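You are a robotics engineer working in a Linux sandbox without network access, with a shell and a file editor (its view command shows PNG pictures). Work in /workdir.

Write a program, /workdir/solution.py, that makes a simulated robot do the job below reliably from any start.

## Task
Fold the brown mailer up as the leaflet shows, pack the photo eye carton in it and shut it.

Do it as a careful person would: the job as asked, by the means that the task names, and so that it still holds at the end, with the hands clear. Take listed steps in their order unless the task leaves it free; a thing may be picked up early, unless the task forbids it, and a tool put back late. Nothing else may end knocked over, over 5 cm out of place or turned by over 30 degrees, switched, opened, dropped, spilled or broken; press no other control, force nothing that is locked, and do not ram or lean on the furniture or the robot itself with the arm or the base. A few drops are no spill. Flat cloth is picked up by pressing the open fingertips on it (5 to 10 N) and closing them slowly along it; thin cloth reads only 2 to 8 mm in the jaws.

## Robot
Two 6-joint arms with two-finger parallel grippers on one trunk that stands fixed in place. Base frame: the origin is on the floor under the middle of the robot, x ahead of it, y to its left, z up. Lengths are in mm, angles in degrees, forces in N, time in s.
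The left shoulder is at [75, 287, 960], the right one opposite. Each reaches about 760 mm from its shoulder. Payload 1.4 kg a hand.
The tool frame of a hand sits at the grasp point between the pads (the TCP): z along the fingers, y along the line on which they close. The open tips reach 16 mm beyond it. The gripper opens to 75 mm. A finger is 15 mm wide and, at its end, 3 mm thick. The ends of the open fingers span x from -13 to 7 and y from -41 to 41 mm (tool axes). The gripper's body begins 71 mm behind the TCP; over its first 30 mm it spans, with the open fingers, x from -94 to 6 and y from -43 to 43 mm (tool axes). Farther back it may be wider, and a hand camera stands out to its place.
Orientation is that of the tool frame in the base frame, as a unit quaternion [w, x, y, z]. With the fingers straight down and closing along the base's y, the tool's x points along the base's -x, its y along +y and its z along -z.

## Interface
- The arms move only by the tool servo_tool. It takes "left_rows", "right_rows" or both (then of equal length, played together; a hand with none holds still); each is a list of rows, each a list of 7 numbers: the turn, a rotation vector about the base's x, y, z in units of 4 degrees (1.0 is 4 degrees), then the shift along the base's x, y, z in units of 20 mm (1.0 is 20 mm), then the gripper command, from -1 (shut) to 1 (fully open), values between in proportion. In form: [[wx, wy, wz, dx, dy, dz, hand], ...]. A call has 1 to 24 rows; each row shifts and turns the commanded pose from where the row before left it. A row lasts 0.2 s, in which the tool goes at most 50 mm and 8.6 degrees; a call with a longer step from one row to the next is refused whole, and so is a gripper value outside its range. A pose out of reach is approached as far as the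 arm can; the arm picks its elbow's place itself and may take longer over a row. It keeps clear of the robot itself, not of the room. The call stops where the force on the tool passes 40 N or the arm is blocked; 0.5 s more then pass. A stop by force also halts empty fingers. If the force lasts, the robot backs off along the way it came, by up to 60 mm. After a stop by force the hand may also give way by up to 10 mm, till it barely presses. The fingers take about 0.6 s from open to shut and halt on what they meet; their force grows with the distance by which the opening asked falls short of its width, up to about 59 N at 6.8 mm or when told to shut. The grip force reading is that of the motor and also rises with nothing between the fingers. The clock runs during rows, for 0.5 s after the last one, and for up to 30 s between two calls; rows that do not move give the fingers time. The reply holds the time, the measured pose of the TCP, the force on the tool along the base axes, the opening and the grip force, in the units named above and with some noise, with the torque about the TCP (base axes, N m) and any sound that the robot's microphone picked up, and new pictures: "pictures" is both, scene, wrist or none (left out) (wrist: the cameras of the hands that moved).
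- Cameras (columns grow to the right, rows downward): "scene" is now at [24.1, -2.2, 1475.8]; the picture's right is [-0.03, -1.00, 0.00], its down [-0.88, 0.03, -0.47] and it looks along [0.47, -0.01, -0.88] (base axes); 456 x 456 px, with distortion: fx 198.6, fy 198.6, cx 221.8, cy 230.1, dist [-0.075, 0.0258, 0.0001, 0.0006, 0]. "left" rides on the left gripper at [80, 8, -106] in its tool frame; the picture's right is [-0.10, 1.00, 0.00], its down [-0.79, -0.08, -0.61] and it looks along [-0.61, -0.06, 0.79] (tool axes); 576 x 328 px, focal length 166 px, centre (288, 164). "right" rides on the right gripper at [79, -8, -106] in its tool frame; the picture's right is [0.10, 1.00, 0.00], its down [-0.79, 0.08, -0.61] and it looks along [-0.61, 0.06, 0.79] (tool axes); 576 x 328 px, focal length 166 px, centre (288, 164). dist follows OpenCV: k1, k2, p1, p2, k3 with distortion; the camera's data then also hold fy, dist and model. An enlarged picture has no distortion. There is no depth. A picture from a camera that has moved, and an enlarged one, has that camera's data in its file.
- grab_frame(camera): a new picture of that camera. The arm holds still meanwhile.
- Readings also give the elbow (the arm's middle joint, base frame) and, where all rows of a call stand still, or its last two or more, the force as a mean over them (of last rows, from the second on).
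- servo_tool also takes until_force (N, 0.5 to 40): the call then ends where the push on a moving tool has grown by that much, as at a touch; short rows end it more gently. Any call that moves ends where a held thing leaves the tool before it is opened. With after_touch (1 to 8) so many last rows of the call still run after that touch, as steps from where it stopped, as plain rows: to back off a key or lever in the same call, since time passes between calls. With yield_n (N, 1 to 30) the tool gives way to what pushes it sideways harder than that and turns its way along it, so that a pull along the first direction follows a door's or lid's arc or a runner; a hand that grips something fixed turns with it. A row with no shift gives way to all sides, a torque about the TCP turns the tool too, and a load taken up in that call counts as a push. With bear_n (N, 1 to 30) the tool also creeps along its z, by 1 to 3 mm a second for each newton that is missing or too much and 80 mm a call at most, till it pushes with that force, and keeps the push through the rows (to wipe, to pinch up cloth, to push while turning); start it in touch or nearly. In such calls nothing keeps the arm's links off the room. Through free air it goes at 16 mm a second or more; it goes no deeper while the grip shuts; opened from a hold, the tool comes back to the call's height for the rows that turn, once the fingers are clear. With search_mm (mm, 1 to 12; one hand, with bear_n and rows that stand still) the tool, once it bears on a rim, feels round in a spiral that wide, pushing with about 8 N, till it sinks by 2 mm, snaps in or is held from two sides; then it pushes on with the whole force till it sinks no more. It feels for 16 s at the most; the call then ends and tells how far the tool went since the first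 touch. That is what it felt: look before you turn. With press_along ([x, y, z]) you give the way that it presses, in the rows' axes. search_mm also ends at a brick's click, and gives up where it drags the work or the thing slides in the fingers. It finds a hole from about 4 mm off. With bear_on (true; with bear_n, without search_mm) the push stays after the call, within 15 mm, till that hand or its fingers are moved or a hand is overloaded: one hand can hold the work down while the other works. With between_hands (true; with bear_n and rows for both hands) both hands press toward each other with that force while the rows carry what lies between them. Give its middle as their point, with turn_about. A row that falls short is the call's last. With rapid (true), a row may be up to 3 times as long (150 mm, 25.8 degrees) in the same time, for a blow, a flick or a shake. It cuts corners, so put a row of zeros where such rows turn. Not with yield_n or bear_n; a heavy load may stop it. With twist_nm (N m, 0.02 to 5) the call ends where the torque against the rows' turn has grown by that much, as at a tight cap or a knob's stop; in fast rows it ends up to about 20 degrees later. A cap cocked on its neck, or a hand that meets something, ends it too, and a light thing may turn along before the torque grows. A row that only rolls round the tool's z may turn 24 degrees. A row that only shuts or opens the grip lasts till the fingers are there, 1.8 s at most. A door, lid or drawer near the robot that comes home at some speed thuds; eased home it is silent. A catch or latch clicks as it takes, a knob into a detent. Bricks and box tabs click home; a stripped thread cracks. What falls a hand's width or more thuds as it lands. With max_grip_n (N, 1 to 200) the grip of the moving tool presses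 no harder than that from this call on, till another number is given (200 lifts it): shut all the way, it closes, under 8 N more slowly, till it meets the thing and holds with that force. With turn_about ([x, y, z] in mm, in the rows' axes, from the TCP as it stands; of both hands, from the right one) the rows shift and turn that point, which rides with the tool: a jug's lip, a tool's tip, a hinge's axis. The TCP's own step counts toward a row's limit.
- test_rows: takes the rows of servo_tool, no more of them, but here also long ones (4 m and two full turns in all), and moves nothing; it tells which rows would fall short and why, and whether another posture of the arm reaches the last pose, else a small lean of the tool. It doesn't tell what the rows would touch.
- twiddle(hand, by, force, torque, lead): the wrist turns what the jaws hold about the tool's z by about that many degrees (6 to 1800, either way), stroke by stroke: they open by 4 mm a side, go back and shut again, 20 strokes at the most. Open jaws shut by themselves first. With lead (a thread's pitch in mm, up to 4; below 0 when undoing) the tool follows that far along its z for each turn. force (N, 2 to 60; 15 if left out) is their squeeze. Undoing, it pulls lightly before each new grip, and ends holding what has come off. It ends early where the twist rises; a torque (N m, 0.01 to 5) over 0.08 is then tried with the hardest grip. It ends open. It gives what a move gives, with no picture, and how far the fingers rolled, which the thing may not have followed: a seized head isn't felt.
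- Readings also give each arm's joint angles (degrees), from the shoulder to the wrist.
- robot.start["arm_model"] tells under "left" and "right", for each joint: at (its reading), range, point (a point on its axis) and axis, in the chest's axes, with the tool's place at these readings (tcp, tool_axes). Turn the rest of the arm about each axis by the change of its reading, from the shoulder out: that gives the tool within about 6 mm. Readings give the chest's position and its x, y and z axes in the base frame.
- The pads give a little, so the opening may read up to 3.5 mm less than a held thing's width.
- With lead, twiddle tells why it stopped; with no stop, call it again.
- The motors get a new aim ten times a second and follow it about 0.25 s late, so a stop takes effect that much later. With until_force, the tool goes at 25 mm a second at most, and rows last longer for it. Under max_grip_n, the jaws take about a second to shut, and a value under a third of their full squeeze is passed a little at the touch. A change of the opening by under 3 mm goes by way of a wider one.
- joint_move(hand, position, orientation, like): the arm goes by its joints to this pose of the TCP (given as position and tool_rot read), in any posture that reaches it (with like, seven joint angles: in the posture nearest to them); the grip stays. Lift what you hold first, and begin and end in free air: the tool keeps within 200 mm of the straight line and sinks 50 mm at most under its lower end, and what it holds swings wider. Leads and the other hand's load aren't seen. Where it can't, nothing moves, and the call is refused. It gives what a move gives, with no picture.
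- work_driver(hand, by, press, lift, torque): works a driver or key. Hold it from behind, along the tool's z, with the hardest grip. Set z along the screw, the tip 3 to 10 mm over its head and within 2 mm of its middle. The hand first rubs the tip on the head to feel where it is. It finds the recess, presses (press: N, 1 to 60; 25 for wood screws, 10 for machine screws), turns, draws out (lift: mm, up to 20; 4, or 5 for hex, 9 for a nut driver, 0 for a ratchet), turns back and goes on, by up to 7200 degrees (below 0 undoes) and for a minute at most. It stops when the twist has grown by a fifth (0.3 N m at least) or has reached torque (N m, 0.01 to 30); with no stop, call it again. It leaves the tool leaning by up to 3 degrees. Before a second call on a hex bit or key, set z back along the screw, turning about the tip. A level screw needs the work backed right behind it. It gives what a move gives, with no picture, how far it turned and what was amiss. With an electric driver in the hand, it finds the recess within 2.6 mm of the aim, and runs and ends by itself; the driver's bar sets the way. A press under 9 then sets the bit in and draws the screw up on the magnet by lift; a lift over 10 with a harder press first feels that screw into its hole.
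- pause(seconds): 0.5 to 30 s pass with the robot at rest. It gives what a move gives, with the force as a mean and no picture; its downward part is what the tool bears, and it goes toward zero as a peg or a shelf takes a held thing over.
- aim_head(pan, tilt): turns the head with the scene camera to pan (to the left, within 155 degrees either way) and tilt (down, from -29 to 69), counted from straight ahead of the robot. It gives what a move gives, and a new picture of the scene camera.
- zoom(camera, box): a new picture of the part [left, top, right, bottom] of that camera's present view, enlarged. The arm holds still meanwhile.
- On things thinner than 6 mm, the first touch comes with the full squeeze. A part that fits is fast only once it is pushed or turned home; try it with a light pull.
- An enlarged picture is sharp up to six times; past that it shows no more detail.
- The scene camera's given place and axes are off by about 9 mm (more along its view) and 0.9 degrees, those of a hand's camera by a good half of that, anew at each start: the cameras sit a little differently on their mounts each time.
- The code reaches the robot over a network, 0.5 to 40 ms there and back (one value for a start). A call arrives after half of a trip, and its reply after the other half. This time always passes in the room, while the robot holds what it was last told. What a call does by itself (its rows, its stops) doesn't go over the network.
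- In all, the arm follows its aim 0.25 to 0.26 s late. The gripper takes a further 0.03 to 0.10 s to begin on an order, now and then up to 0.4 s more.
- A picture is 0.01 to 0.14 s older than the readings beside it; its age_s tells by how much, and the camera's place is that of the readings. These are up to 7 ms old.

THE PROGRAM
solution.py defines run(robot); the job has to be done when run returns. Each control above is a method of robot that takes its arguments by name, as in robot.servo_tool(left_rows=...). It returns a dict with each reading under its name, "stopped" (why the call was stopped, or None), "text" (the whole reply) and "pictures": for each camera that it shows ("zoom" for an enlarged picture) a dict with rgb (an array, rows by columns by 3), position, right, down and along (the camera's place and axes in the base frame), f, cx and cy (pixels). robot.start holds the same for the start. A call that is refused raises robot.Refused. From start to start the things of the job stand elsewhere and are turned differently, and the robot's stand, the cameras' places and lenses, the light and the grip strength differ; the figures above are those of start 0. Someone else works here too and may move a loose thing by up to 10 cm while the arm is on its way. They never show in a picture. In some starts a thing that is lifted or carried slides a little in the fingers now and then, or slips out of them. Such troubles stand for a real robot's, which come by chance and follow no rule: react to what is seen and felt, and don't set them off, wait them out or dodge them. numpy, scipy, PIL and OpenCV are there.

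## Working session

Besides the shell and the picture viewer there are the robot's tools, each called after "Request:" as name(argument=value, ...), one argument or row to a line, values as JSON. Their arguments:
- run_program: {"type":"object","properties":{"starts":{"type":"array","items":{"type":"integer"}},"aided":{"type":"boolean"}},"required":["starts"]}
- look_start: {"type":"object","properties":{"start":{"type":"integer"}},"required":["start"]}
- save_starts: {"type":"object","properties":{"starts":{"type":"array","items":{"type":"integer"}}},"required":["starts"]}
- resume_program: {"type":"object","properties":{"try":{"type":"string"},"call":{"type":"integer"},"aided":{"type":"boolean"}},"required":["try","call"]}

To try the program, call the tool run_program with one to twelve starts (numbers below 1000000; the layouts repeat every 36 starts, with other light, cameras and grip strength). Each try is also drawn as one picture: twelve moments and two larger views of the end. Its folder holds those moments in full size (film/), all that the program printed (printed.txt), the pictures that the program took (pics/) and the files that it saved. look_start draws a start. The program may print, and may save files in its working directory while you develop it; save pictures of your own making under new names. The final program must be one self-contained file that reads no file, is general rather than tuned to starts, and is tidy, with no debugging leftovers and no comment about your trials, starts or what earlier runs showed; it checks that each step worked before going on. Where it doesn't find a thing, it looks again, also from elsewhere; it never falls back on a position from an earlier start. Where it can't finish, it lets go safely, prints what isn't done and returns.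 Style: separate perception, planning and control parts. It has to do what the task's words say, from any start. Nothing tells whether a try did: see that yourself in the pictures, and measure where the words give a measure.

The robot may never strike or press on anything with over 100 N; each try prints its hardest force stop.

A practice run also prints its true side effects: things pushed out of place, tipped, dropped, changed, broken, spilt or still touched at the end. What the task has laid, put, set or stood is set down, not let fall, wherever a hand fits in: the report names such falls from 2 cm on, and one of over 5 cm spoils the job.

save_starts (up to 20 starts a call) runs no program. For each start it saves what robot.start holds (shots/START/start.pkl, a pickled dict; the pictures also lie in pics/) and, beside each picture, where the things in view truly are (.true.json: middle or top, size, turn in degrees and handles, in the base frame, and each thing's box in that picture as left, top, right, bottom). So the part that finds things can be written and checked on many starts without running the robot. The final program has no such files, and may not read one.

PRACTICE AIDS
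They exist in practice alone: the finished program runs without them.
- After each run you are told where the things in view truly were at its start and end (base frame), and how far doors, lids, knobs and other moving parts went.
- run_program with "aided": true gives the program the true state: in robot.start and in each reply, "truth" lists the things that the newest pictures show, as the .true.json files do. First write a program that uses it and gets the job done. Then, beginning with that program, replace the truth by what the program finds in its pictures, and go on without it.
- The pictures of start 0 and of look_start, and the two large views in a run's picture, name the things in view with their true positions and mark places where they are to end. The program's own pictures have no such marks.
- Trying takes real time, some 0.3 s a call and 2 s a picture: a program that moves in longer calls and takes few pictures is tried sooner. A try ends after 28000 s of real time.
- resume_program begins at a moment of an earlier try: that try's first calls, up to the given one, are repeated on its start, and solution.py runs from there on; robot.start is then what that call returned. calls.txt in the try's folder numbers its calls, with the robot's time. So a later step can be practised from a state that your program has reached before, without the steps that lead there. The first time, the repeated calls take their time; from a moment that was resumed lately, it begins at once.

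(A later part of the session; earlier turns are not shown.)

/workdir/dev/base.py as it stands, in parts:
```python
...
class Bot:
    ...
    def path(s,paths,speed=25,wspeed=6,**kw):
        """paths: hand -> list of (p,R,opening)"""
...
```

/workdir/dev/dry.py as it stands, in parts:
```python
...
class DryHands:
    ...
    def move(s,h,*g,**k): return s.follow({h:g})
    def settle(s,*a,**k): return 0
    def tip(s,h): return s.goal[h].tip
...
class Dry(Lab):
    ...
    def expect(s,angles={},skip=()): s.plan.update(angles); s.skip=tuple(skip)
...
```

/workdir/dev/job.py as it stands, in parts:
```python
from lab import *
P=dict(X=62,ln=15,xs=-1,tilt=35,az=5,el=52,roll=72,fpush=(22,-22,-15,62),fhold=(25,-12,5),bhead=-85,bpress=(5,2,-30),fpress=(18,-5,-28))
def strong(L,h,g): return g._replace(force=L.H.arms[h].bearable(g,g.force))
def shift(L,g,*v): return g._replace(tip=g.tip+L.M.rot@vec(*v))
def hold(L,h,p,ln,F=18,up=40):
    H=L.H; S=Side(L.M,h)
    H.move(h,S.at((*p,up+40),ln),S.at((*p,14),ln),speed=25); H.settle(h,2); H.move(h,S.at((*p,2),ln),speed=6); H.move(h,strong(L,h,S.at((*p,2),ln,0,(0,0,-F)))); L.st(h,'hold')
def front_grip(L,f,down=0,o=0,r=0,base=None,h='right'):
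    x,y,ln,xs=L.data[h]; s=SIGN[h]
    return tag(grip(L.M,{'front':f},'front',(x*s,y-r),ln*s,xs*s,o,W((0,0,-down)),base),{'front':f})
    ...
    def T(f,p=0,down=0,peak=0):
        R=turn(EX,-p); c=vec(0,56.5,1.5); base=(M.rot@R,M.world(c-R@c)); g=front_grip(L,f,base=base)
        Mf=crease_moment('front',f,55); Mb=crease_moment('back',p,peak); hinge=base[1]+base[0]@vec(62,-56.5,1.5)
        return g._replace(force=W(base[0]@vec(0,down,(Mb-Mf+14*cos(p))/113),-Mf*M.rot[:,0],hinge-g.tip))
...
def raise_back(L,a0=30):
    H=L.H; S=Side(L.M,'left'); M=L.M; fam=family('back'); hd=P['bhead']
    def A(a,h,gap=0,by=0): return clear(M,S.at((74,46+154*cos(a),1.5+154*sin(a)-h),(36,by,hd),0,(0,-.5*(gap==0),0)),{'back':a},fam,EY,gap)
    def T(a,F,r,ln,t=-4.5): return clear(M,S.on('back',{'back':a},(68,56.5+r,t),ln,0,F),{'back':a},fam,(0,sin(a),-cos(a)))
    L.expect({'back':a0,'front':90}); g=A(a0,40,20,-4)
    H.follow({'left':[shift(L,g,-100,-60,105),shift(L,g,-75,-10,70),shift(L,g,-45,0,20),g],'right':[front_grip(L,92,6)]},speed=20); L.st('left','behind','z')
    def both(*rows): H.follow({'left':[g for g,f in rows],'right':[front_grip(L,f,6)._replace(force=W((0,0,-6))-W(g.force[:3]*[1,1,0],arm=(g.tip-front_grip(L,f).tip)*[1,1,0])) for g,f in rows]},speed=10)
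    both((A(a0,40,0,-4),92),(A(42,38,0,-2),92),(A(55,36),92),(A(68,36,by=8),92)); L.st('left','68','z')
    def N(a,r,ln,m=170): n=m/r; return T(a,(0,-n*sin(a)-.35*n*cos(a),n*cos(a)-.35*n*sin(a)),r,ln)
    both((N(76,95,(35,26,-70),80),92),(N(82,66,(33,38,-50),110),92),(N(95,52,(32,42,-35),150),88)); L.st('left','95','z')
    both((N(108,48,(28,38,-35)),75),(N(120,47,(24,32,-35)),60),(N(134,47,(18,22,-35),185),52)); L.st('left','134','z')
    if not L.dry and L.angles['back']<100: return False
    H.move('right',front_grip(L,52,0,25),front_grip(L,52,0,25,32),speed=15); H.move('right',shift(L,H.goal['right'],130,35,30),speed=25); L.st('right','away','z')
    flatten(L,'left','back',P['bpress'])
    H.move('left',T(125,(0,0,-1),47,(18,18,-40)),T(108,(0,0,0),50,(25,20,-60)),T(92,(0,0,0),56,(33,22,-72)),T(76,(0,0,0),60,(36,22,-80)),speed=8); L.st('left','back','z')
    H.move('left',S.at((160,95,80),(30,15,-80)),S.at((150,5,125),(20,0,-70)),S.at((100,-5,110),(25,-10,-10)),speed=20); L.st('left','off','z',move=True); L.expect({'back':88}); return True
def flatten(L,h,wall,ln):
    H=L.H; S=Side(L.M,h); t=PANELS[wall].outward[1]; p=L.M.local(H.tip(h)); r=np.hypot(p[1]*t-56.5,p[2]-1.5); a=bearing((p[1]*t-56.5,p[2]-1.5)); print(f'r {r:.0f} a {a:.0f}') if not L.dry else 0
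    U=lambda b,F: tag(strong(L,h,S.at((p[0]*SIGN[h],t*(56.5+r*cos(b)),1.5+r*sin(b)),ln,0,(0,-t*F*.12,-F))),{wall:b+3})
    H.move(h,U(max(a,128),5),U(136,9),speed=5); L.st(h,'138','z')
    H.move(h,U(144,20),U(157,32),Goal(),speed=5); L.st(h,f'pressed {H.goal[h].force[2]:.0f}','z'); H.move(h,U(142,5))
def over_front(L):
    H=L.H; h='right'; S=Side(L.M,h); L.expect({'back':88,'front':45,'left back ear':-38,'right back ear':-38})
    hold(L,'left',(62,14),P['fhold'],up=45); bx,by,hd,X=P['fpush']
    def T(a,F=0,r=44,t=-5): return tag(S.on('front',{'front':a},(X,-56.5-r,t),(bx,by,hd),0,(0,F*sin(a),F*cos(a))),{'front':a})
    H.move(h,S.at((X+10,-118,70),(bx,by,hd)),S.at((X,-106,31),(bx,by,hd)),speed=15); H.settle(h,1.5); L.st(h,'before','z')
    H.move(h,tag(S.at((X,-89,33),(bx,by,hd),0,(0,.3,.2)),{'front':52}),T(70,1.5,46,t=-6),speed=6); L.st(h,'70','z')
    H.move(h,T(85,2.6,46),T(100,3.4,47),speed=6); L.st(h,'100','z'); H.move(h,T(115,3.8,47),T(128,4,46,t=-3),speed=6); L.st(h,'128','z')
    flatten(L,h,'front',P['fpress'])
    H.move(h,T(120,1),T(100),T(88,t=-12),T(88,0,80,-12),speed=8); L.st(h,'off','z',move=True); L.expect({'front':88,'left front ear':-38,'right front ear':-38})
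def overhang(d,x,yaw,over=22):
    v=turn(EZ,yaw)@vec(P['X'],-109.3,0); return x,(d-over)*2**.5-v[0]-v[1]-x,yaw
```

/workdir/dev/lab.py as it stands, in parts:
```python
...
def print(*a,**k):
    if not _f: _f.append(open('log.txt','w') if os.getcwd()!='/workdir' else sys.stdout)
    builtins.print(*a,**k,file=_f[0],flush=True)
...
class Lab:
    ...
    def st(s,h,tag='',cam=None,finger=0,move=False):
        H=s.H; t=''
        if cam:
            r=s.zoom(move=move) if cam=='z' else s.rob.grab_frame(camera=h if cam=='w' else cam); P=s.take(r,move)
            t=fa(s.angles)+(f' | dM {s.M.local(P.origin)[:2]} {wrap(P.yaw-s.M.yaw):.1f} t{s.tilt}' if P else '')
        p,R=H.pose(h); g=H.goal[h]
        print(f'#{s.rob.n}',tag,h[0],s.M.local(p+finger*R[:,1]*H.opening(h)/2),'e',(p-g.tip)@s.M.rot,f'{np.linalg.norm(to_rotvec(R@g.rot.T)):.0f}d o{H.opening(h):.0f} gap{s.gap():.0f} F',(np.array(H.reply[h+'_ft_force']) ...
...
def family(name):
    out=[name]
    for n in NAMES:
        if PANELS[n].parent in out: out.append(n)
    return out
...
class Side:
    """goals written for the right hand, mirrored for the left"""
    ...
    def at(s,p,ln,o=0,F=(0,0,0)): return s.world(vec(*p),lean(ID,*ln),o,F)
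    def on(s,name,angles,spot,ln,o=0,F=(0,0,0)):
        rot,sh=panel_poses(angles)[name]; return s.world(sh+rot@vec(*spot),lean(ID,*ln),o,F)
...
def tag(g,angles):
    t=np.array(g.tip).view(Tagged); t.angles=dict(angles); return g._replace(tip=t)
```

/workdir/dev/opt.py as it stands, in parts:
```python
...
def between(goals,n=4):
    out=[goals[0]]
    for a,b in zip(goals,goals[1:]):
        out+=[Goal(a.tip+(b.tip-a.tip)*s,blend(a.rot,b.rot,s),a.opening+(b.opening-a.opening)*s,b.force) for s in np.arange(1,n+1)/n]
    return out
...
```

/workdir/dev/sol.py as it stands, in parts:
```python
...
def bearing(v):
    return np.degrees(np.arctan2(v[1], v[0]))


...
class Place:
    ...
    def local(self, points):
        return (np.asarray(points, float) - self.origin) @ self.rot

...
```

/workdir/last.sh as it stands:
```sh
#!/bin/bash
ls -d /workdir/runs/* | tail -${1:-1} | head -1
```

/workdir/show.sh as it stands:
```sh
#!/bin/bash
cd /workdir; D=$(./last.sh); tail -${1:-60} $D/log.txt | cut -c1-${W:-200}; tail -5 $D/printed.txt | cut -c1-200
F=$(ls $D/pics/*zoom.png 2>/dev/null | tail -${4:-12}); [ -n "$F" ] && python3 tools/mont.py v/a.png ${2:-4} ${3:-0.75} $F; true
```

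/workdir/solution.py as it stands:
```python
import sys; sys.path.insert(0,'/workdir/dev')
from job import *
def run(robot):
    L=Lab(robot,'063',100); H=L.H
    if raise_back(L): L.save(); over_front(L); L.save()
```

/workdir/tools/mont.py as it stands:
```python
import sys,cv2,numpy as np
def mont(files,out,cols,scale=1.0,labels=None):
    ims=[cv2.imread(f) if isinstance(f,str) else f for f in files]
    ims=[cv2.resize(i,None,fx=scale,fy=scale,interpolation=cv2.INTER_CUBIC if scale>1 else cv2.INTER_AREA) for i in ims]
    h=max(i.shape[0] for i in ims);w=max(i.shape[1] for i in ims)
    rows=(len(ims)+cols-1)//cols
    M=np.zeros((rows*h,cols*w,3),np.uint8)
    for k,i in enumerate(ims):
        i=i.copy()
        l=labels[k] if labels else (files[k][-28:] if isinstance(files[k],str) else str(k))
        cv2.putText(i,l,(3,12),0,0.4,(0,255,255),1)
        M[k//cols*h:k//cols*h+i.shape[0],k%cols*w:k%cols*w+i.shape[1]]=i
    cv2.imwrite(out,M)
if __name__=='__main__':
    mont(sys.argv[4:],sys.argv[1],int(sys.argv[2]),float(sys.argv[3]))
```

```bash
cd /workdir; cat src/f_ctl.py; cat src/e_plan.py
```

```text
# ----------------------------------------------------------------------------------- control

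class Hands:
    """Moves the fingertips along true paths in spite of soft, sticky joints."""

    def __init__(self, robot):
        self.robot, self.reply = robot, robot.start
        self.arms, self.command, self.goal = {}, {}, {}
        for hand in HANDS:
            points = robot.start['arm_model'][hand]['point']
            self.arms[hand] = Arm(hand, vec(*points[0][:2], points[1][2]) + robot.start['chest position'])
            self.restart(hand, self.opening(hand))

    def restart(self, hand, opening):
        """Take the present pose as the command, as the robot does at the start and after a stop."""
        self.command[hand] = *self.read_pose(hand), opening
        self.goal[hand] = Goal(*self.pose(hand), opening, NO_FORCE)

    def read_pose(self, hand):
        w, x, y, z = self.reply[hand + '_tool_rot']
        rot = Rotation.from_quat([x, y, z, w]).as_matrix()
        return self.reply[hand + '_position'] + rot @ TIP, rot

    def joints(self, hand):
        """The joint readings, refined by the finer reading of the tip's place."""
        arm, q = self.arms[hand], np.delete(self.reply[hand + '_joint angles'], 2)
        levers = np.radians(arm.levers(q))
        return q + levers @ np.linalg.solve(levers.T @ levers + 4 * np.eye(3), self.read_pose(hand)[0] - arm.forward(q)[0])

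    def lead(self, hand):
        return self.arms[hand].inverse(*self.command[hand][:2])[0] - self.joints(hand)

    def pose(self, hand):
        return self.arms[hand].true_pose(self.joints(hand), self.lead(hand))

    def tip(self, hand):
        return self.pose(hand)[0]

    def opening(self, hand):
        return self.reply[hand + '_opening']

    def send(self, steps, **options):
        """Play lists of (joint command, opening), one list for each hand and all of one length."""
        poses = {hand: [self.command[hand]] for hand in steps}
        for step in zip(*steps.values()):
            ends = {hand: (*self.arms[hand].forward(np.clip(q, Arm.LOW + 0.5, Arm.HIGH - 0.5)), opening)
                    for hand, (q, opening) in zip(steps, step)}
            count = max(self.pieces(poses[hand][-1], ends[hand], 44, 8) for hand in steps)
            for hand in steps:
                (tip0, rot0, open0), (tip1, rot1, open1) = poses[hand][-1], ends[hand]
                poses[hand] += [(tip0 + (tip1 - tip0) * s, blend(rot0, rot1, s), open0 + (open1 - open0) * s)
                                for s in np.arange(1, count + 1) / count]
        total = len(next(iter(poses.values()))) - 1
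        for first in range(0, total, 24):
            batch = {hand: path[first:first + 25] for hand, path in poses.items()}
            rows = {hand + '_rows': [self.row(a, b) for a, b in zip(path, path[1:])] for hand, path in batch.items()}
            self.reply = self.robot.servo_tool(**rows, pictures='none', **options)
            for hand, path in batch.items():
                self.command[hand] = path[-1]
            if self.reply['stopped'] or 'would meet' in self.reply['text']:
                for hand in HANDS:
                    self.restart(hand, self.command[hand][2])
                return False
        return True

    @staticmethod
    def pieces(start, end, length, angle):
        return int(np.ceil(max(np.linalg.norm(end[0] - start[0]) / length,
                               np.linalg.norm(to_rotvec(end[1] @ start[1].T)) / angle, 1)))

    @staticmethod
    def row(start, end):
        shift = end[0] - end[1] @ TIP - start[0] + start[1] @ TIP
        return [*map(float, to_rotvec(end[1] @ start[1].T) / 4), *map(float, shift / 20),
                float(np.clip(end[2] / 37.5 - 1, -1, 1))]

    def follow(self, paths, speed=20, spin=6, **options):
        """Run through lists of goals; the command leads each joint by its friction and its load."""
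        steps = {hand: [] for hand in paths}
        last = {hand: self.arms[hand].readings(*self.pose(hand))[0] for hand in paths}
        for index in range(max(map(len, paths.values()))):
            ends = {hand: Goal(*(old if new is None else new
                                 for old, new in zip(self.goal[hand], path[min(index, len(path) - 1)])))
                    for hand, path in paths.items()}
            count = max(max(self.pieces(self.goal[hand], end, speed, spin),
                            int(np.linalg.norm((end.force - self.goal[hand].force)[:3]) / 4))
                        for hand, end in ends.items())
            for hand, end in ends.items():
                arm, start = self.arms[hand], self.goal[hand]
                for s in np.arange(1, count + 1) / count:
                    q, _ = arm.readings(start.tip + (end.tip - start.tip) * s, blend(start.rot, end.rot, s))
                    force = start.force + (end.force - start.force) * s
                    lead = (arm.friction(q, force) + Arm.PLAY) * np.tanh((q - last[hand]) / 0.12)
                    lead += arm.give(q, force)
                    steps[hand].append((q + lead, start.opening + (end.opening - start.opening) * s))
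                    last[hand] = q
                self.goal[hand] = end
        return self.send(steps, **options)

    def move(self, hand, *goals, **options):
        return self.follow({hand: goals}, **options)

    def settle(self, hand, tolerance=1.2, tries=4):
        """In free air, work off the error that the joints' friction has left."""
        arm, goal = self.arms[hand], self.goal[hand]
        for attempt in range(tries + 1):
            tip, rot = self.pose(hand)
            error = np.linalg.norm(goal.tip - tip)
            if error < tolerance or attempt == tries:
                return error
            q = self.joints(hand)
            missing = arm.readings(goal.tip, goal.rot)[0] - arm.readings(tip, rot)[0]
            load, friction = arm.give(q, goal.force), arm.friction(q, goal.force)
            lead, way = self.lead(hand) - load, np.sign(missing)
            start = np.where(lead * way > 0.6 * friction, np.minimum(lead * way, 1.5 * friction), 0.85 * friction)
            lead = np.where(np.abs(missing) > 0.08, missing + way * start, 0.5 * lead)
            self.send({hand: [(q + lead + load, goal.opening)]})

    def hand_view(self, hand):
        """A picture of the hand's camera, and the camera's nominal pose on the tool."""
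        view = View(self.robot.grab_frame(camera=hand)['pictures'][hand])
        tip, rot = self.read_pose(hand)
        mount = (view.position - tip) @ rot, rot.T @ view.rot
        view.position, view.rot = self.arms[hand].camera_pose(self.joints(hand), self.lead(hand), mount)
        return view, mount


# ---------------------------------------------------------------------------------- planning

Goal = namedtuple('Goal', 'tip rot opening force', defaults=(None,) * 4)
STAND = 150.0


def card_grid(step=9.0):
    """Rows of (panel, x, y) that cover the blank."""
    rows = [RIM[::2, :3]]
    for index, name in enumerate(NAMES):
        outline = np.array(PANELS[name].outline, np.float32)
        (x0, y0), (x1, y1) = outline.min(0), outline.max(0)
        rows.append([(index, x, y) for x in np.arange(x0 + 3.5, x1, step) for y in np.arange(y0 + 3.5, y1, step)
                     if cv2.pointPolygonTest(outline, (float(x), float(y)), False) > 0])
    return np.vstack(rows)


GRID = card_grid()


def card_points(angles, rows=GRID, lift=0.0):
    """Where these rows of (panel, x, y) lie in the mailer's frame."""
    poses = panel_poses(angles)
    rots, shifts = (np.array([poses[name][k] for name in NAMES]) for k in (0, 1))
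    index = rows[:, 0].astype(int)
    return np.einsum('kij,kj->ki', rots[index], np.c_[rows[:, 1:3], np.full(len(rows), lift)]) + shifts[index]


def hand_gap(goal, points):
    """About how far each point is from the fingers, the gripper's body and the camera."""
    x, y, z = ((points - goal.tip) @ goal.rot).T
    depth, aside = -z, np.abs(y) - goal.opening / 2
    finger = np.max([-depth, depth - 90, x - 7, 0.71 * (-x - 8 - depth), -aside, 0.95 * (aside - 3 - 0.32 * depth)], 0)
    body = np.max([85 - depth, depth - 190, x - 7, -x - 94, np.abs(y) - 48], 0)
    camera = np.max([np.abs(depth - 130) - 18, -x, x - 100, np.abs(y) - 22], 0)
    return np.min([finger, body, camera], 0)


def arm_balls(arm, goal):
    """The balls of an arm at a goal, and its margin to the joint limits and to the robot's stand."""
    q, margin = arm.readings(goal.tip, goal.rot)
    centres, radii = arm.spheres(q + arm.errors[:6])
    lead = q + arm.give(q, NO_FORCE if goal.force is None else goal.force)
    aimed = arm.spheres(lead)[0]
    room = np.maximum(aimed[:, 0] - STAND, aimed[:, 2] - 910) - radii
    return centres + arm.errors[12:15], radii, min(margin, (lead - Arm.LOW).min(), (Arm.HIGH - lead).min()), room.min()


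def ball_gap(first, second):
    return (np.linalg.norm(first[0][:, None] - second[0], axis=2) - first[1][:, None] - second[1]).min()
```

```bash
cd /workdir; grep -n "^def \|^class \|^    def " dev/lab.py; sed -n '/^class Lab/,/def calibrate/p' dev/lab.py; sed -n '/^class Side/,$p' dev/lab.py
```

```text
6:def print(*a,**k):
12:def truth(r): return {t['name']:t for t in r.get('truth',[])}
13:def tangles(r):
15:def tplace(r):
25:def extra(r): return [l for l in r['text'].split('\n') if not l.startswith(('left_','right_','chest','head','time','left joints','right joints','stops so far'))]
26:def fa(a): return ' '.join(f'{AB[k]}={v:.0f}' for k,v in a.items() if abs(v)>1.5)
27:class Rob:
29:    def __init__(s,robot,n=0): s._r=robot; s.n=n; s.start=robot.start; s.Refused=robot.Refused; s.last=robot.start
30:    def __getattr__(s,k):
41:def W(f=(0,0,0),m=(0,0,0),arm=(0,0,0)):
44:def follow(s,paths,**k):
48:class Lab:
49:    def __init__(s,robot,run=None,n=0):
62:    def save(s):
64:    def take(s,r,move):
70:    def zoom(s,p=(0,0,40),size=330,move=False):
73:    def st(s,h,tag='',cam=None,finger=0,move=False):
80:    def hold(s,h,p,b,x,F=(0,0,-20),o=0,up=30):
83:    def lift(s,h,dz=35):
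85:    def gap(s): return ball_gap(*[arm_balls(s.H.arms[h],Goal(*s.H.pose(h))) for h in HANDS])
86:    def G(s,p=None,back=None,x=None,o=None,F=None,finger=0):
91:    def calibrate(s):
107:class Off:
110:    def __init__(s,x=342,y=111,yaw=-88.5):
113:    def chk(s,gl,gr,angles=None,skip=()):
125:def _drag(s,T,pts):
137:def _flick(s,h,edge,d,x,N=16,o0=64,o1=56,r0=-1.8,r1=28,name=None):
139:    def g(r,o,dz=0,F=0):
146:def elastic(a): return min(a,0.4*a+7.2)
147:def fsign(back,x,d): return 1 if axes(-vec(*back),vec(*x))[:,1]@vec(*d)>0 else -1
149:def frame(M,angles,name,roll=0,about=93):
153:def pinch(fr,name,spot,lean,xs,o=0,F=None):
158:def _chk(s,tag=''):
162:def wristF(L,h):
166:def tilted(M,roll=0,h=0,about=62):
170:def fr2(base,angles,name):
172:def seen(L,names):
174:def family(name):
180:def push(M,angles,name,spot,R,F=0,o=0,clear=0,group=None,fs=0):
191:def hand_pts(o=0):
203:def ear_path(M,side,wall,a,tilt=45,r=22,o=60,tw=0):
209:    def g(u,v1,o=o,r=r): return Goal(O+U*u+V*(v1-o/2)+Rr*r,R,o,NO_FORCE)
211:def ori(M,az,el,roll):
215:def lean(M,bx,by,head):
220:def ear_at(M,side,wall,a,u,v,R,r=20):
223:def resync(L,h):
227:def grip(M,angles,name,spot,ang,xs,o=0,F=NO_FORCE,base=None):
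230:class Side:
232:    def __init__(s,M,hand): s.M=M; s.flip=vec(SIGN[hand],1,1)
233:    def world(s,tip,rot,o,F=(0,0,0)):
235:    def at(s,p,ln,o=0,F=(0,0,0)): return s.world(vec(*p),lean(ID,*ln),o,F)
236:    def on(s,name,angles,spot,ln,o=0,F=(0,0,0)):
238:    def grip(s,name,angles,spot,ang,xs,o=0,F=(0,0,0)):
244:class Tagged(np.ndarray):
245:    def __array_finalize__(s,o): s.angles=None
246:    def __reduce__(s): return np.asarray(s).__reduce__()
247:def tag(g,angles):
class Lab:
    def __init__(s,robot,run=None,n=0):
        s.rob=Rob(robot,n); s.angles={}; s.data={}
        if run is None:
            s.H=Hands(s.rob); s.M=tplace(robot.start); s.scene=View(robot.start['pictures']['scene'])
        else:
            d,s.M,s.scene,s.angles,s.data=pickle.load(open(glob.glob(f'/workdir/runs/{run}*/state{n}.pkl')[0],'rb'))
            s.H=Hands.__new__(Hands); s.H.__dict__.update(d); s.H.robot=s.rob
        old=Arm.readings
        def readings(a,tip,rot):
            q,m=old(a,tip,rot)
            if m<0 and s.rob.n!=s.warned: s.warned=s.rob.n; print('   IK!',a.sign,s.M.local(tip),q,f'{m:.1f}')
            return q,m
        s.warned=-1; Arm.readings=readings
    def save(s):
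        d=dict(s.H.__dict__); d.pop('robot'); pickle.dump((d,s.M,s.scene,s.angles,s.data),open(f'state{s.rob.n}.pkl','wb')); print('== saved',s.rob.n)
    def take(s,r,move):
        s.angles.update(tangles(r)); P=tplace(r)
        if P is not None:
            s.P=P; s.tilt=truth(r)['brown mailer'].get('tilt')
            if move: s.M=P
        return P
    def zoom(s,p=(0,0,40),size=330,move=False):
        P=s.M.world(p); u,v=s.scene.pixels(P); h=size/2*s.scene.focal[0]/s.scene.depth(P)
        r=s.rob.zoom(camera='scene',box=[int(u-h),int(v-h),int(u+h),int(v+h)]); s.take(r,move); return r
    def st(s,h,tag='',cam=None,finger=0,move=False):
        H=s.H; t=''
        if cam:
            r=s.zoom(move=move) if cam=='z' else s.rob.grab_frame(camera=h if cam=='w' else cam); P=s.take(r,move)
            t=fa(s.angles)+(f' | dM {s.M.local(P.origin)[:2]} {wrap(P.yaw-s.M.yaw):.1f} t{s.tilt}' if P else '')
        p,R=H.pose(h); g=H.goal[h]
        print(f'#{s.rob.n}',tag,h[0],s.M.local(p+finger*R[:,1]*H.opening(h)/2),'e',(p-g.tip)@s.M.rot,f'{np.linalg.norm(to_rotvec(R@g.rot.T)):.0f}d o{H.opening(h):.0f} gap{s.gap():.0f} F',(np.array(H.reply[h+'_ft_force'])@s.M.rot).round(),t)
    def hold(s,h,p,b,x,F=(0,0,-20),o=0,up=30):
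        H=s.H; H.move(h,s.G((p[0],p[1],up),b,x,o,(0,0,0)),speed=25); H.settle(h,2); H.move(h,s.G((p[0],p[1],3)),speed=8)
        f=H.arms[h].bearable(H.goal[h],W(s.M.rot@vec(*F))); H.move(h,Goal(force=f)); s.st(h,f'hold {f[:3]@s.M.rot}')
    def lift(s,h,dz=35):
        H=s.H; H.move(h,Goal(force=NO_FORCE),Goal(H.goal[h].tip+EZ*dz))
    def gap(s): return ball_gap(*[arm_balls(s.H.arms[h],Goal(*s.H.pose(h))) for h in HANDS])
    def G(s,p=None,back=None,x=None,o=None,F=None,finger=0):
        R=None if back is None else s.M.rot@axes(-vec(*back),vec(*x))
        tip=None if p is None else s.M.world(p)
        if finger: tip=tip-finger*R[:,1]*o/2
        return Goal(tip,R,o,None if F is None else s.M.rot@vec(*F))
    def calibrate(s):
class Side:
    """goals written for the right hand, mirrored for the left"""
    def __init__(s,M,hand): s.M=M; s.flip=vec(SIGN[hand],1,1)
    def world(s,tip,rot,o,F=(0,0,0)):
        return Goal(s.M.world(s.flip*tip),s.M.rot@(s.flip[:,None]*rot*vec(1,s.flip[0],1)),o,W(s.M.rot@(s.flip*vec(*F))))
    def at(s,p,ln,o=0,F=(0,0,0)): return s.world(vec(*p),lean(ID,*ln),o,F)
    def on(s,name,angles,spot,ln,o=0,F=(0,0,0)):
        rot,sh=panel_poses(angles)[name]; return s.world(sh+rot@vec(*spot),lean(ID,*ln),o,F)
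    def grip(s,name,angles,spot,ang,xs,o=0,F=(0,0,0)):
        g=pinch(panel_poses(angles)[name],name,spot,ang,xs); return s.world(g.tip,g.rot,o,F)
ID=Place(0,0,0)
Lab.dry=False
Lab.expect=lambda s,*a,**k: None

class Tagged(np.ndarray):
    def __array_finalize__(s,o): s.angles=None
    def __reduce__(s): return np.asarray(s).__reduce__()
def tag(g,angles):
    t=np.array(g.tip).view(Tagged); t.angles=dict(angles); return g._replace(tip=t)
```

```bash
cd /workdir; python3 - <<'E'
import re
s=open('dev/job.py').read()
old=s[s.index("    H.move('right',front_grip(L,52,0,25),front_grip(L,52,0,25,32)"):s.index("    H.move('left',T(125,(0,0,-1)")]
new='''    def away():
        H.move('right',front_grip(L,48,0,25),front_grip(L,48,0,25,32),speed=15); H.move('right',shift(L,H.goal['right'],130,35,30),speed=25); L.st('right','away','z')
    H.move('right',front_grip(L,48,6)._replace(force=H.goal['right'].force))
    flatten(L,'left','back',(18,22,-35),P['bpress'],away)
'''
s=s.replace(old,new)
old=s[s.index("def flatten"):s.index("def over_front")]
new='''def flatten(L,h,wall,ln0,ln,between=None):
    H=L.H; S=Side(L.M,h); t=PANELS[wall].outward[1]; p=L.M.local(H.tip(h)); r=np.hypot(p[1]*t-56.5,p[2]-1.5); a=bearing((p[1]*t-56.5,p[2]-1.5)); print(f'r {r:.0f} a {a:.0f}') if not L.dry else 0
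    U=lambda b,F,ln=ln,k=0: tag(strong(L,h,S.at((p[0]*SIGN[h],t*(56.5+r*cos(b)),1.5+r*sin(b)),ln,0,(0,-t*F*k,-F))),{wall:b+3})
    H.move(h,U(a+4,8,ln0,.1),speed=5); L.st(h,'8N','z')
    if between: between()
    H.move(h,U(138,12,ln0),U(140,14),speed=5,spin=3); L.st(h,'turned','z')
    H.move(h,U(144,20,k=.05),U(157,32,k=.1),Goal(),speed=5); L.st(h,f'pressed {H.goal[h].force[2]:.0f}','z'); H.move(h,U(142,5))
'''
s=s.replace(old,new)
s=s.replace("flatten(L,h,'front',P['fpress'])","flatten(L,h,'front',(bx,by,hd),P['fpress'])")
open('dev/job.py','w').write(s)
E
```

```text
(no output)
```

Request:
resume_program(
  try="runs/063_start14",
  call=100,
  aided=true,
)

```text
start 14: the program ran to its end; ended at 216 s after 52 calls; force stops 0; side effects: mailer is still touched; picture: runs/070_start14/film.png
truly, at the start (base frame, mm): brown mailer middle [382.0, 86.0, 731.0], turned -81.0 degrees; photo eye carton middle [549.0, -175.0, 743.0], turned 117.0 degrees; brown mailer inside top [386.0, 86.0, 733.0], turned -81.0 degrees; brown mailer left front ear middle [283.0, 185.0, 731.0], turned to -0.0 degrees (shut 90.0, open 0.0); brown mailer front wall middle [301.0, 72.0, 731.0], turned to 0.0 degrees (shut 90.0, open 0.0); brown mailer left outer wall middle [363.0, 204.0, 731.0], turned to -0.0 degrees (shut 90.0, open 0.0); brown mailer left wall top middle [358.0, 233.0, 731.0], turned to 0.0 degrees (shut 90.0, open 0.0); brown mailer left inner wall middle [353.0, 262.0, 731.0], turned to 0.0 degrees (shut 90.0, open 0.0); brown mailer left back ear middle [444.0, 212.0, 731.0], turned to 0.0 degrees (shut 90.0, open 0.0); brown mailer back wall middle [465.0, 99.0, 731.0], turned to -0.0 degrees (shut 90.0, open 0.0); brown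 mailer right front ear middle [321.0, -41.0, 731.0], turned to -0.0 degrees (shut 90.0, open 0.0); brown mailer right outer wall middle [402.0, -33.0, 731.0], turned to -0.0 degrees (shut 90.0, open 0.0); brown mailer left lid wing middle [529.0, 212.0, 731.0], turned to 0.0 degrees (shut 90.0, open 0.0); brown mailer right wall top middle [407.0, -62.0, 731.0], turned to 0.0 degrees (shut 90.0, open 0.0); brown mailer right back ear middle [482.0, -14.0, 731.0], turned to 0.0 degrees (shut 90.0, open 0.0); brown mailer lid middle [545.0, 112.0, 731.0], turned to -0.0 degrees (shut 90.0, open 0.0)
truly, at the end (base frame, mm): brown mailer middle [367.0, 35.0, 731.0], turned -37.0 degrees; photo eye carton middle [549.0, -175.0, 743.0], turned 117.0 degrees; brown mailer inside top [370.0, 38.0, 733.0], turned -37.0 degrees; brown mailer left outer wall middle [271.0, 107.0, 732.0], turned to 0.0 degrees (shut 90.0, open 0.0); brown mailer left back ear middle [314.0, 155.0, 756.0], turned to -6.8 degrees (shut 90.0, open 0.0); brown mailer left wall top middle [247.0, 125.0, 732.0], turned to 0.2 degrees (shut 90.0, open 0.0); brown mailer back wall middle [404.0, 84.0, 758.0], turned to 80.3 degrees (shut 90.0, open 0.0); brown mailer left front ear middle [234.0, 49.0, 753.0], turned to 0.1 degrees (shut 90.0, open 0.0); brown mailer front wall middle [325.0, -21.0, 754.0], turned to 59.9 degrees (shut 90.0, open 0.0); brown mailer right front ear middle [417.0, -89.0, 753.0], turned to -0.7 degrees (shut 90.0, open 0.0); brown mailer left inner wall middle [224.0, 143.0, 732.0], turned to -0.0 degrees (shut 90.0, open 0.0); brown mailer left lid wing middle [331.0, 156.0, 839.0], turned to 0.3 degrees (shut 90.0, open 0.0); brown mailer lid middle [412.0, 95.0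, 838.0], turned to 0.1 degrees (shut 90.0, open 0.0); brown mailer right outer wall middle [463.0, -37.0, 732.0], turned to 0.1 degrees (shut 90.0, open 0.0); brown mailer right wall top middle [487.0, -55.0, 732.0], turned to 0.2 degrees (shut 90.0, open 0.0); brown mailer right lid wing middle [493.0, 34.0, 839.0], turned to 1.3 degrees (shut 90.0, open 0.0)
truly, parts that move: brown mailer left front ear turns from 90 (shut) to 0 (open) degrees: -0 at the start, -0 to 0.1 on the way, 0.1 at the end; brown mailer front wall turns from 90 (shut) to 0 (open) degrees: 0 at the start, 0 to 105.8 on the way, 59.9 at the end; brown mailer left outer wall turns from 90 (shut) to 0 (open) degrees: -0 at the start, -0 to 0.7 on the way, 0 at the end; brown mailer left wall top turns from 90 (shut) to 0 (open) degrees: 0 at the start, 0 to 0.2 on the way, 0.2 at the end; brown mailer left inner wall turns from 90 (shut) to 0 (open) degrees: 0 at the start, 0 to 0 on the way, -0 at the end; brown mailer left back ear turns from 90 (shut) to 0 (open) degrees: 0 at the start, -16.7 to 0.3 on the way, -6.8 at the end; brown mailer back wall turns from 90 (shut) to 0 (open) degrees: -0 at the start, -0 to 144.9 on the way, 80.3 at the end; brown mailer right front ear turns from 90 (shut) to 0 (open) degrees: -0 at the start, -0.8 to -0 on the way, -0.7 at the end
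```

```bash
cd /workdir; rm -f v/a.png; W=190 ./show.sh 30 5 0.6 20
```

```text
#103 behind l [-74.6 215.5  35.5] e [-0.6 -5.9 -3. ] 1d o0 gap204 F [-2. -4.  2.] Ro=2 B=31 F=91 | dM [ 0.4 -0.6] 0.6 t1
#105 68 l [-74.2 122.8 107.6] e [-0.2  3.1 -0.7] 1d o0 gap156 F [ 0.  4. -2.] Ro=2 B=62 F=91 lid=5 | dM [ 0.3 -0.5] 0.5 t1
#107 95 l [-68.   62.2  52. ] e [ 0.   5.8 -1.7] 2d o0 gap150 F [-4.  1.  4.] B=81 F=88 | dM [-0.7 -3.6] 1.9 t0
#109 134 l [-66.3  20.5  40.5] e [ 1.7 -6.6  2.1] 2d o0 gap151 F [4. 2. 2.] B=132 F=52 | dM [-0.7 -3.6] 1.9 t0
r 49 a 132
#112 8N l [-69.9  24.9  32.4] e [-1.8  3.2 -3.2] 1d o0 gap156 F [1. 3. 7.] B=135 F=47 | dM [-0.9 -2.3] 1.8 t0
#115 away r [198.8 -60.8  78.1] e [ 6.   2.9 -0.3] 1d o25 gap234 F [-3. -3.  2.] B=136 LB=-2 F=47 | dM [-0.9 -2.3] 1.9 t0
#117 turned l [-71.5  26.5  25.4] e [-3.5  7.4 -7.4] 1d o0 gap198 F [-2.  1.  9.] B=140 LB=-7 F=47 | dM [-1.1 -2.4] 1.9 t0
#119 pressed -32 l [-76.6  22.3  15.7] e [-8.5 10.7 -4.9] 3d o0 gap196 F [ 1.  4. 30.] B=145 LB=-16 F=47 | dM [-1.1 -2.4] 1.9 t0
#122 back l [-69.4  78.6  55.5] e [-1.4 -0.7 -2.2] 1d o0 gap303 F [-3. -2.  1.] B=83 LB=-7 F=47 | dM [ -0.3 -15.8] 7.3 t0
#124 off l [-99.4  21.8 106.8] e [-1.8 -1.5 -3.2] 1d o0 gap198 F [-1.  0.  2.] B=83 LB=-7 F=47 | dM [0. 0.] 0.0 t0
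== saved 124
   #130 ! None left hand out of reach, approached as far as the arm can: row 4 (row 4: the arm would meet the robot's body; short by 5.0 mm and 1.0 degrees)
#130 hold l [-66.6  10.6   2.6] e [0. 0. 0.] 0d o0 gap147 F [ 1.  0. 16.] 
#137 before r [  59.9 -108.    29.1] e [-2.1 -2.  -1.9] 1d o0 gap42 F [-1. -1. -1.] B=83 LB=-7 F=47 | dM [0. 0.] 0.0 t0
#139 70 r [ 56.8 -79.1  41.8] e [-5.2 -1.2 -0.9] 1d o0 gap23 F [-0. -6. -1.] B=82 LB=-7 F=68 | dM [0. 0.] 0.0 t0
#141 100 r [ 59.4 -53.2  45.5] e [-2.6  0.1 -3.2] 1d o0 gap16 F [-0. -8.  2.] B=81 LB=-7 RB=-7 F=89 | dM [1.1 4.8] 2.7 t0
#143 128 r [ 58.  -37.1  30.7] e [-4.  -6.5 -8.9] 2d o0 gap12 F [ 0. -9.  3.] B=80 LB=-7 RB=-7 F=105 | dM [1. 9.] 5.2 t0
r 35 a 124
#145 8N r [ 51.5 -67.2   4.5] e [ -6.5 -32.1 -24.8] 7d o0 gap6 F [-0. -1.  2.] B=80 LB=-7 RB=-7 F=75 | dM [1.2 9.2] 5.1 t0
#147 turned r [ 52.1 -67.    2. ] e [ -5.9 -37.4 -22.1] 8d o0 gap-15 F [ -0. -10.   8.] B=80 LB=-7 RB=-7 F=104 | dM [1.2 9.2] 5.1 t0
#149 pressed -32 r [ 51.5 -66.5  -0.1] e [ -6.6 -42.3 -15.3] 9d o0 gap-16 F [-0. -7. 29.] B=80 LB=-7 RB=-7 F=106 | dM [1.2 9.2] 5.1 t0
#152 off r [ 51.  -86.5  78.1] e [-2.  -0.4 -3. ] 2d o0 gap6 F [-1.  0. -2.] B=80 LB=-7 RB=-7 F=60 | dM [0. 0.] 0.0 t0
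== saved 152
```

View /workdir/v/a.png

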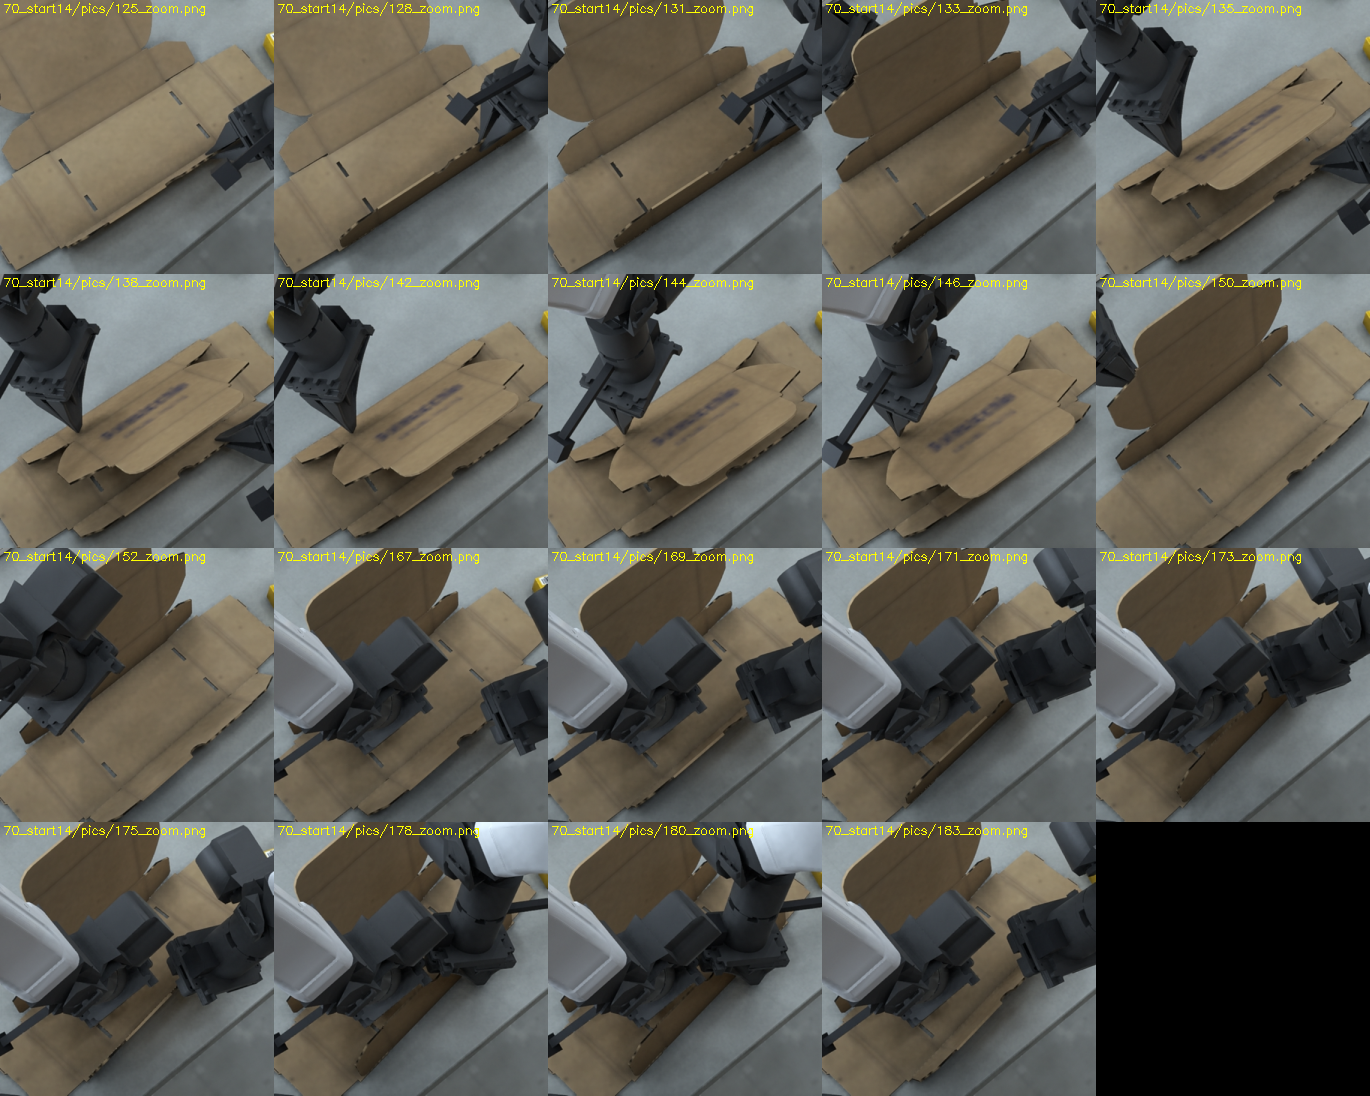

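```bash
cd /workdir; cat runs/062_start14/solution.py | cut -c1-260; cut -c1-170 runs/062_start14/log.txt | tail -12; cat dev/dry.py | cut -c1-220 | sed -n '1,200p' | grep -n "def \|class "; cat /tmp/t.py | head -20
```

```text
import sys; sys.path.insert(0,'/workdir/dev')
from job import *
def run(robot):
    L=Lab(robot,'048',83); H=L.H; G=L.G; h='right'; S=Side(L.M,h); spot=[62.1,-82.2]
    P=lambda a,o=0,r=0: pinch(frame(L.M,{'front':a},'front'),'front',[spot[0],spot[1]-r],15,-1,o,NO_FORCE)
    L.hold('left',(-62,32),(-.36,.18,1),(-1,0,0),(0,0,-18),up=40)
    H.move(h,P(70),P(90),P(110),P(120),spin=5); L.st(h,'120 '+L.chk(),'z')
    H.move(h,P(100),P(70),P(62),P(62,20),P(62,20,50),spin=5); L.st(h,'off '+L.chk(),'z')
    def T(a,F=0,r=44,t=-5): return S.on('front',{'front':a},(45,-56.5-r,t),(15,np.interp(a,(60,110,150),(-20,-20,-8)),-60),0,(0,F*sin(a),F*cos(a)))
    H.move(h,T(62,0,90,-25),T(62,0,44,-20),speed=15); H.settle(h,2)
    H.move(h,T(75,1),T(100,2),T(120,3),T(135,4,t=-2),speed=8); L.st(h,'135 '+L.chk(),'z')
    for a,F in ((142,8),(150,14),(158,20),(165,28)):
        g=T(a,0,t=-2); g=g._replace(force=H.arms[h].bearable(g,W(L.M.rot@vec(0,F*.2,-F)))); H.move(h,g,speed=5); L.st(h,f'{a} {F} '+L.chk(),'z')
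    H.move(h,T(140,3),T(120,1),T(100),T(80),T(70,0,44,-20),T(70,0,90,-20),speed=8); L.st(h,'off','z'); L.save()
#87 hold [  0.   0. -18.] l [-65.9  29.1   2.8] e [-3.9 -2.9 -0.2] 1d o0 gap115 F [ 1.  0. 16.] 
#89 120 l:lim50,st84 r:lim5,st59 r [ 61.7 -41.   25.2] e [-0.4  2.7  1.4] 2d o2 gap4 F [-1. -5.  4.] F=118 | dM [0.4 2.3] 1.4 t0
#91 off l:lim50,st84 r:lim26,st46 r [ 66.5 -86.6  68.4] e [4.4 5.4 0.1] 1d o20 gap113 F [-0.  3. -1.] F=55 | dM [0.1 1.3] 0.7 t0
#97 135 l:lim50,st84 r:lim64,st112 r [ 45.2 -31.8  31.1] e [ 0.2 -5.  -2.9] 1d o0 gap-4 F [-2. -8.  3.] F=134 | dM [0.1 1.3] 0.7 t0
#99 142 8 l:lim50,st84 r:lim60,st106 r [ 45.8 -30.6  29. ] e [ 0.8 -7.5 -1.2] 1d o0 gap-9 F [ 0. -6. 11.] LF=-4 RF=-4 F=138 | dM [0.1 1.3] 0.7 t0
#101 150 14 l:lim50,st84 r:lim57,st99 r [ 46.2 -27.6  25.5] e [ 1.2 -8.2  0.3] 2d o0 gap-14 F [-1. -7. 16.] LF=-17 RF=-17 F=143 | dM [0.1 1.3] 0.7 t0
#103 158 20 l:lim50,st84 r:lim57,st95 r [ 46.  -25.2  21.2] e [ 1.  -8.7  1.3] 2d o0 gap-17 F [ 2. -8. 23.] LF=-33 RF=-33 F=149 | dM [0.1 1.3] 0.7 t0
#105 165 28 l:lim50,st84 r:lim58,st90 r [ 46.6 -21.2  12.6] e [ 1.6 -6.7 -2.2] 1d o0 gap-20 F [  3. -14.  29.] LF=-78 RF=-78 F=161 | dM [0.2 1.5] 0.9 t0
#107 off r [  48.  -108.7   75.3] e [ 3.  -2.6 -3.9] 1d o0 gap81 F [ 1.  0. -2.] LF=-38 RF=-38 F=87 | dM [0.2 1.5] 0.9 t0
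== saved 107
3:def leaf_gap(B,d):
6:def gaps(goal,points):
11:class DryHands:
12:    def __init__(s,L,d,step):
17:    def reset(s): s.m={}
18:    def note(s,k,v,w=''):
20:    def follow(s,paths,**k):
42:    def move(s,h,*g,**k): return s.follow({h:g})
43:    def settle(s,*a,**k): return 0
44:    def tip(s,h): return s.goal[h].tip
45:    def pose(s,h): return s.goal[h][:2]
46:    def opening(s,h): return s.goal[h].opening
48:class Dry(Lab):
50:    def __init__(s,x,y,yaw,d=153,angles={},full=True,quiet=False,step=30):
52:    def cloud(s):
57:    def expect(s,angles={},skip=()): s.plan.update(angles); s.skip=tuple(skip)
58:    def st(s,h,tag='',*a,**k):
62:    def save(s): pass
63:    def chk(s): return ''
64:    def value(s): return -np.log(np.exp(-3*np.minimum(s.score,4)).sum())/3
65:def tune(f,x0,sd,n=150,seed=0):
import sys; sys.path.insert(0,'/workdir/dev')
from dry import *
from job import *
for pose in ((362,35,-53),(365,-10,-48)):
  L=Dry(*pose,153,step=10); L.data['right']=(62,-82,15,-1); L.H.move('right',front_grip(L,55)); raise_back(L); over_front(L); print()
```

```bash
cd /workdir; python3 - <<'E'
s=open('dev/job.py').read()
old=s[s.index("    def away():"):s.index("def overhang")]
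new='''    out=[front_grip(L,48,0,30,-2),front_grip(L,48,0,30,34)]; out.append(shift(L,out[1],110,25,20))
    def away(): H.move('right',*out,speed=20); L.st('right','away')
    H.move('right',front_grip(L,48,6)._replace(force=H.goal['right'].force))
    flatten(L,'left','back',(18,22,-35),P['bpress'],away)
    H.move('right',*out[::-1],speed=15); H.move('right',front_grip(L,48)); H.move('right',front_grip(L,48,6)); L.st('right','again','z')
    both((N(130,47,(18,22,-35),90),48),(N(118,48,(24,26,-40),60),55),(N(104,50,(28,28,-55),30),70),(N(90,56,(33,22,-72),0),85),(N(76,60,(36,22,-80),0),92)); L.st('left','back','z')
    H.move('left',S.at((160,95,80),(30,15,-80)),S.at((150,5,125),(20,0,-70)),speed=20); L.st('left','off','z',move=True); L.expect({'back':88}); return True
def flatten(L,h,wall,ln0,ln,between=None):
    H=L.H; S=Side(L.M,h); t=PANELS[wall].outward[1]; p=L.M.local(H.tip(h)); r=np.hypot(p[1]*t-56.5,p[2]-1.5); a=bearing((p[1]*t-56.5,p[2]-1.5)); print(f'r {r:.0f} a {a:.0f}') if not L.dry else 0
    U=lambda b,F,ln=ln,k=.2: tag(strong(L,h,S.at((p[0]*SIGN[h],t*(56.5+r*cos(b)),1.5+r*sin(b)),ln,0,(0,-t*F*k,-F))),{wall:b+3})
    H.move(h,U(a+4,8,ln0,.15),speed=5); L.st(h,'8N','z')
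    if between: between()
    H.move(h,U(138,12,ln0),U(141,14),speed=5,spin=3); L.st(h,'turned','z')
    H.move(h,U(147,20),U(160,32),Goal(),speed=5); L.st(h,f'pressed {H.goal[h].force[2]:.0f}','z'); H.move(h,U(143,8,k=.1),U(138,7,ln0,.1),speed=5,spin=3); L.st(h,'eased','z')
def over_front(L):
    H=L.H; h='right'; S=Side(L.M,h); L.expect({'back':88,'front':92,'left back ear':-38,'right back ear':-38})
    H.move('left',Side(L.M,'left').at((100,5,120),P['fhold'])); hold(L,'left',(55,14),P['fhold'],F=28,up=45); bx,by,hd,X=P['fpush']
    H.move(h,front_grip(L,P['fpre']),spin=5); L.st(h,'pre','z'); L.expect(skip=family('front'))
    H.move(h,front_grip(L,58)); H.move(h,front_grip(L,58,0,20),front_grip(L,58,0,20,45)); L.expect({'front':55})
    def T(a,F=0,r=45,t=-5): return tag(S.on('front',{'front':a},(X,-56.5-r,t),(bx,by,hd),0,(0,F*sin(a),F*cos(a))),{'front':a})
    H.move(h,T(58,0,85,-25),T(58,0,45,-20),speed=15); H.settle(h,1.5); L.st(h,'before','z')
    H.move(h,T(75,1),T(100,2.2),speed=6); L.st(h,'100','z'); H.move(h,T(120,3.4),T(133,4,t=-3),speed=6); L.st(h,'133','z')
    if not L.dry and L.angles['front']<120: return False
    flatten(L,h,'front',(bx,by,hd),P['fpress'])
    H.move(h,T(120,1),T(100),T(88,t=-12),T(88,0,80,-12),speed=8); L.st(h,'off','z',move=True); L.expect({'front':88,'left front ear':-38,'right front ear':-38}); return True
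'''
s=s.replace(old,new).replace("fpush=(22,-22,-15,62)","fpre=100,fpush=(18,-20,-50,48)").replace("fpress=(18,-5,-28)","fpress=(16,-8,-50)")
open('dev/job.py','w').write(s)
E
cat > /tmp/t.py <<'E'
import sys; sys.path.insert(0,'/workdir/dev')
from dry import *
from job import *
for pose in ((362,35,-53),):
  L=Dry(*pose,153,step=10); L.data['right']=(62,-82,15,-1); L.H.move('right',front_grip(L,55)); raise_back(L); over_front(L); print()
E
python3 /tmp/t.py | cut -c1-170
```

```text
behind     *lleaf8
68         *lleaf14
95         *lcard6flap
away       rlim22j3
again      rlim22j3 *rcard7flap
back       *lcard2lid
off        lst24 *lcard4Lw
hold       *lst10 lcard12LF *gap-10
pre        gap1
before     rst39
133        gap5
8N         rcard16lid gap2
turned     *rcard-9flap *gap-16
pressed -32 *rcard-22flap *gap-23
eased      *rcard-16flap *gap-21
off        gap1
```

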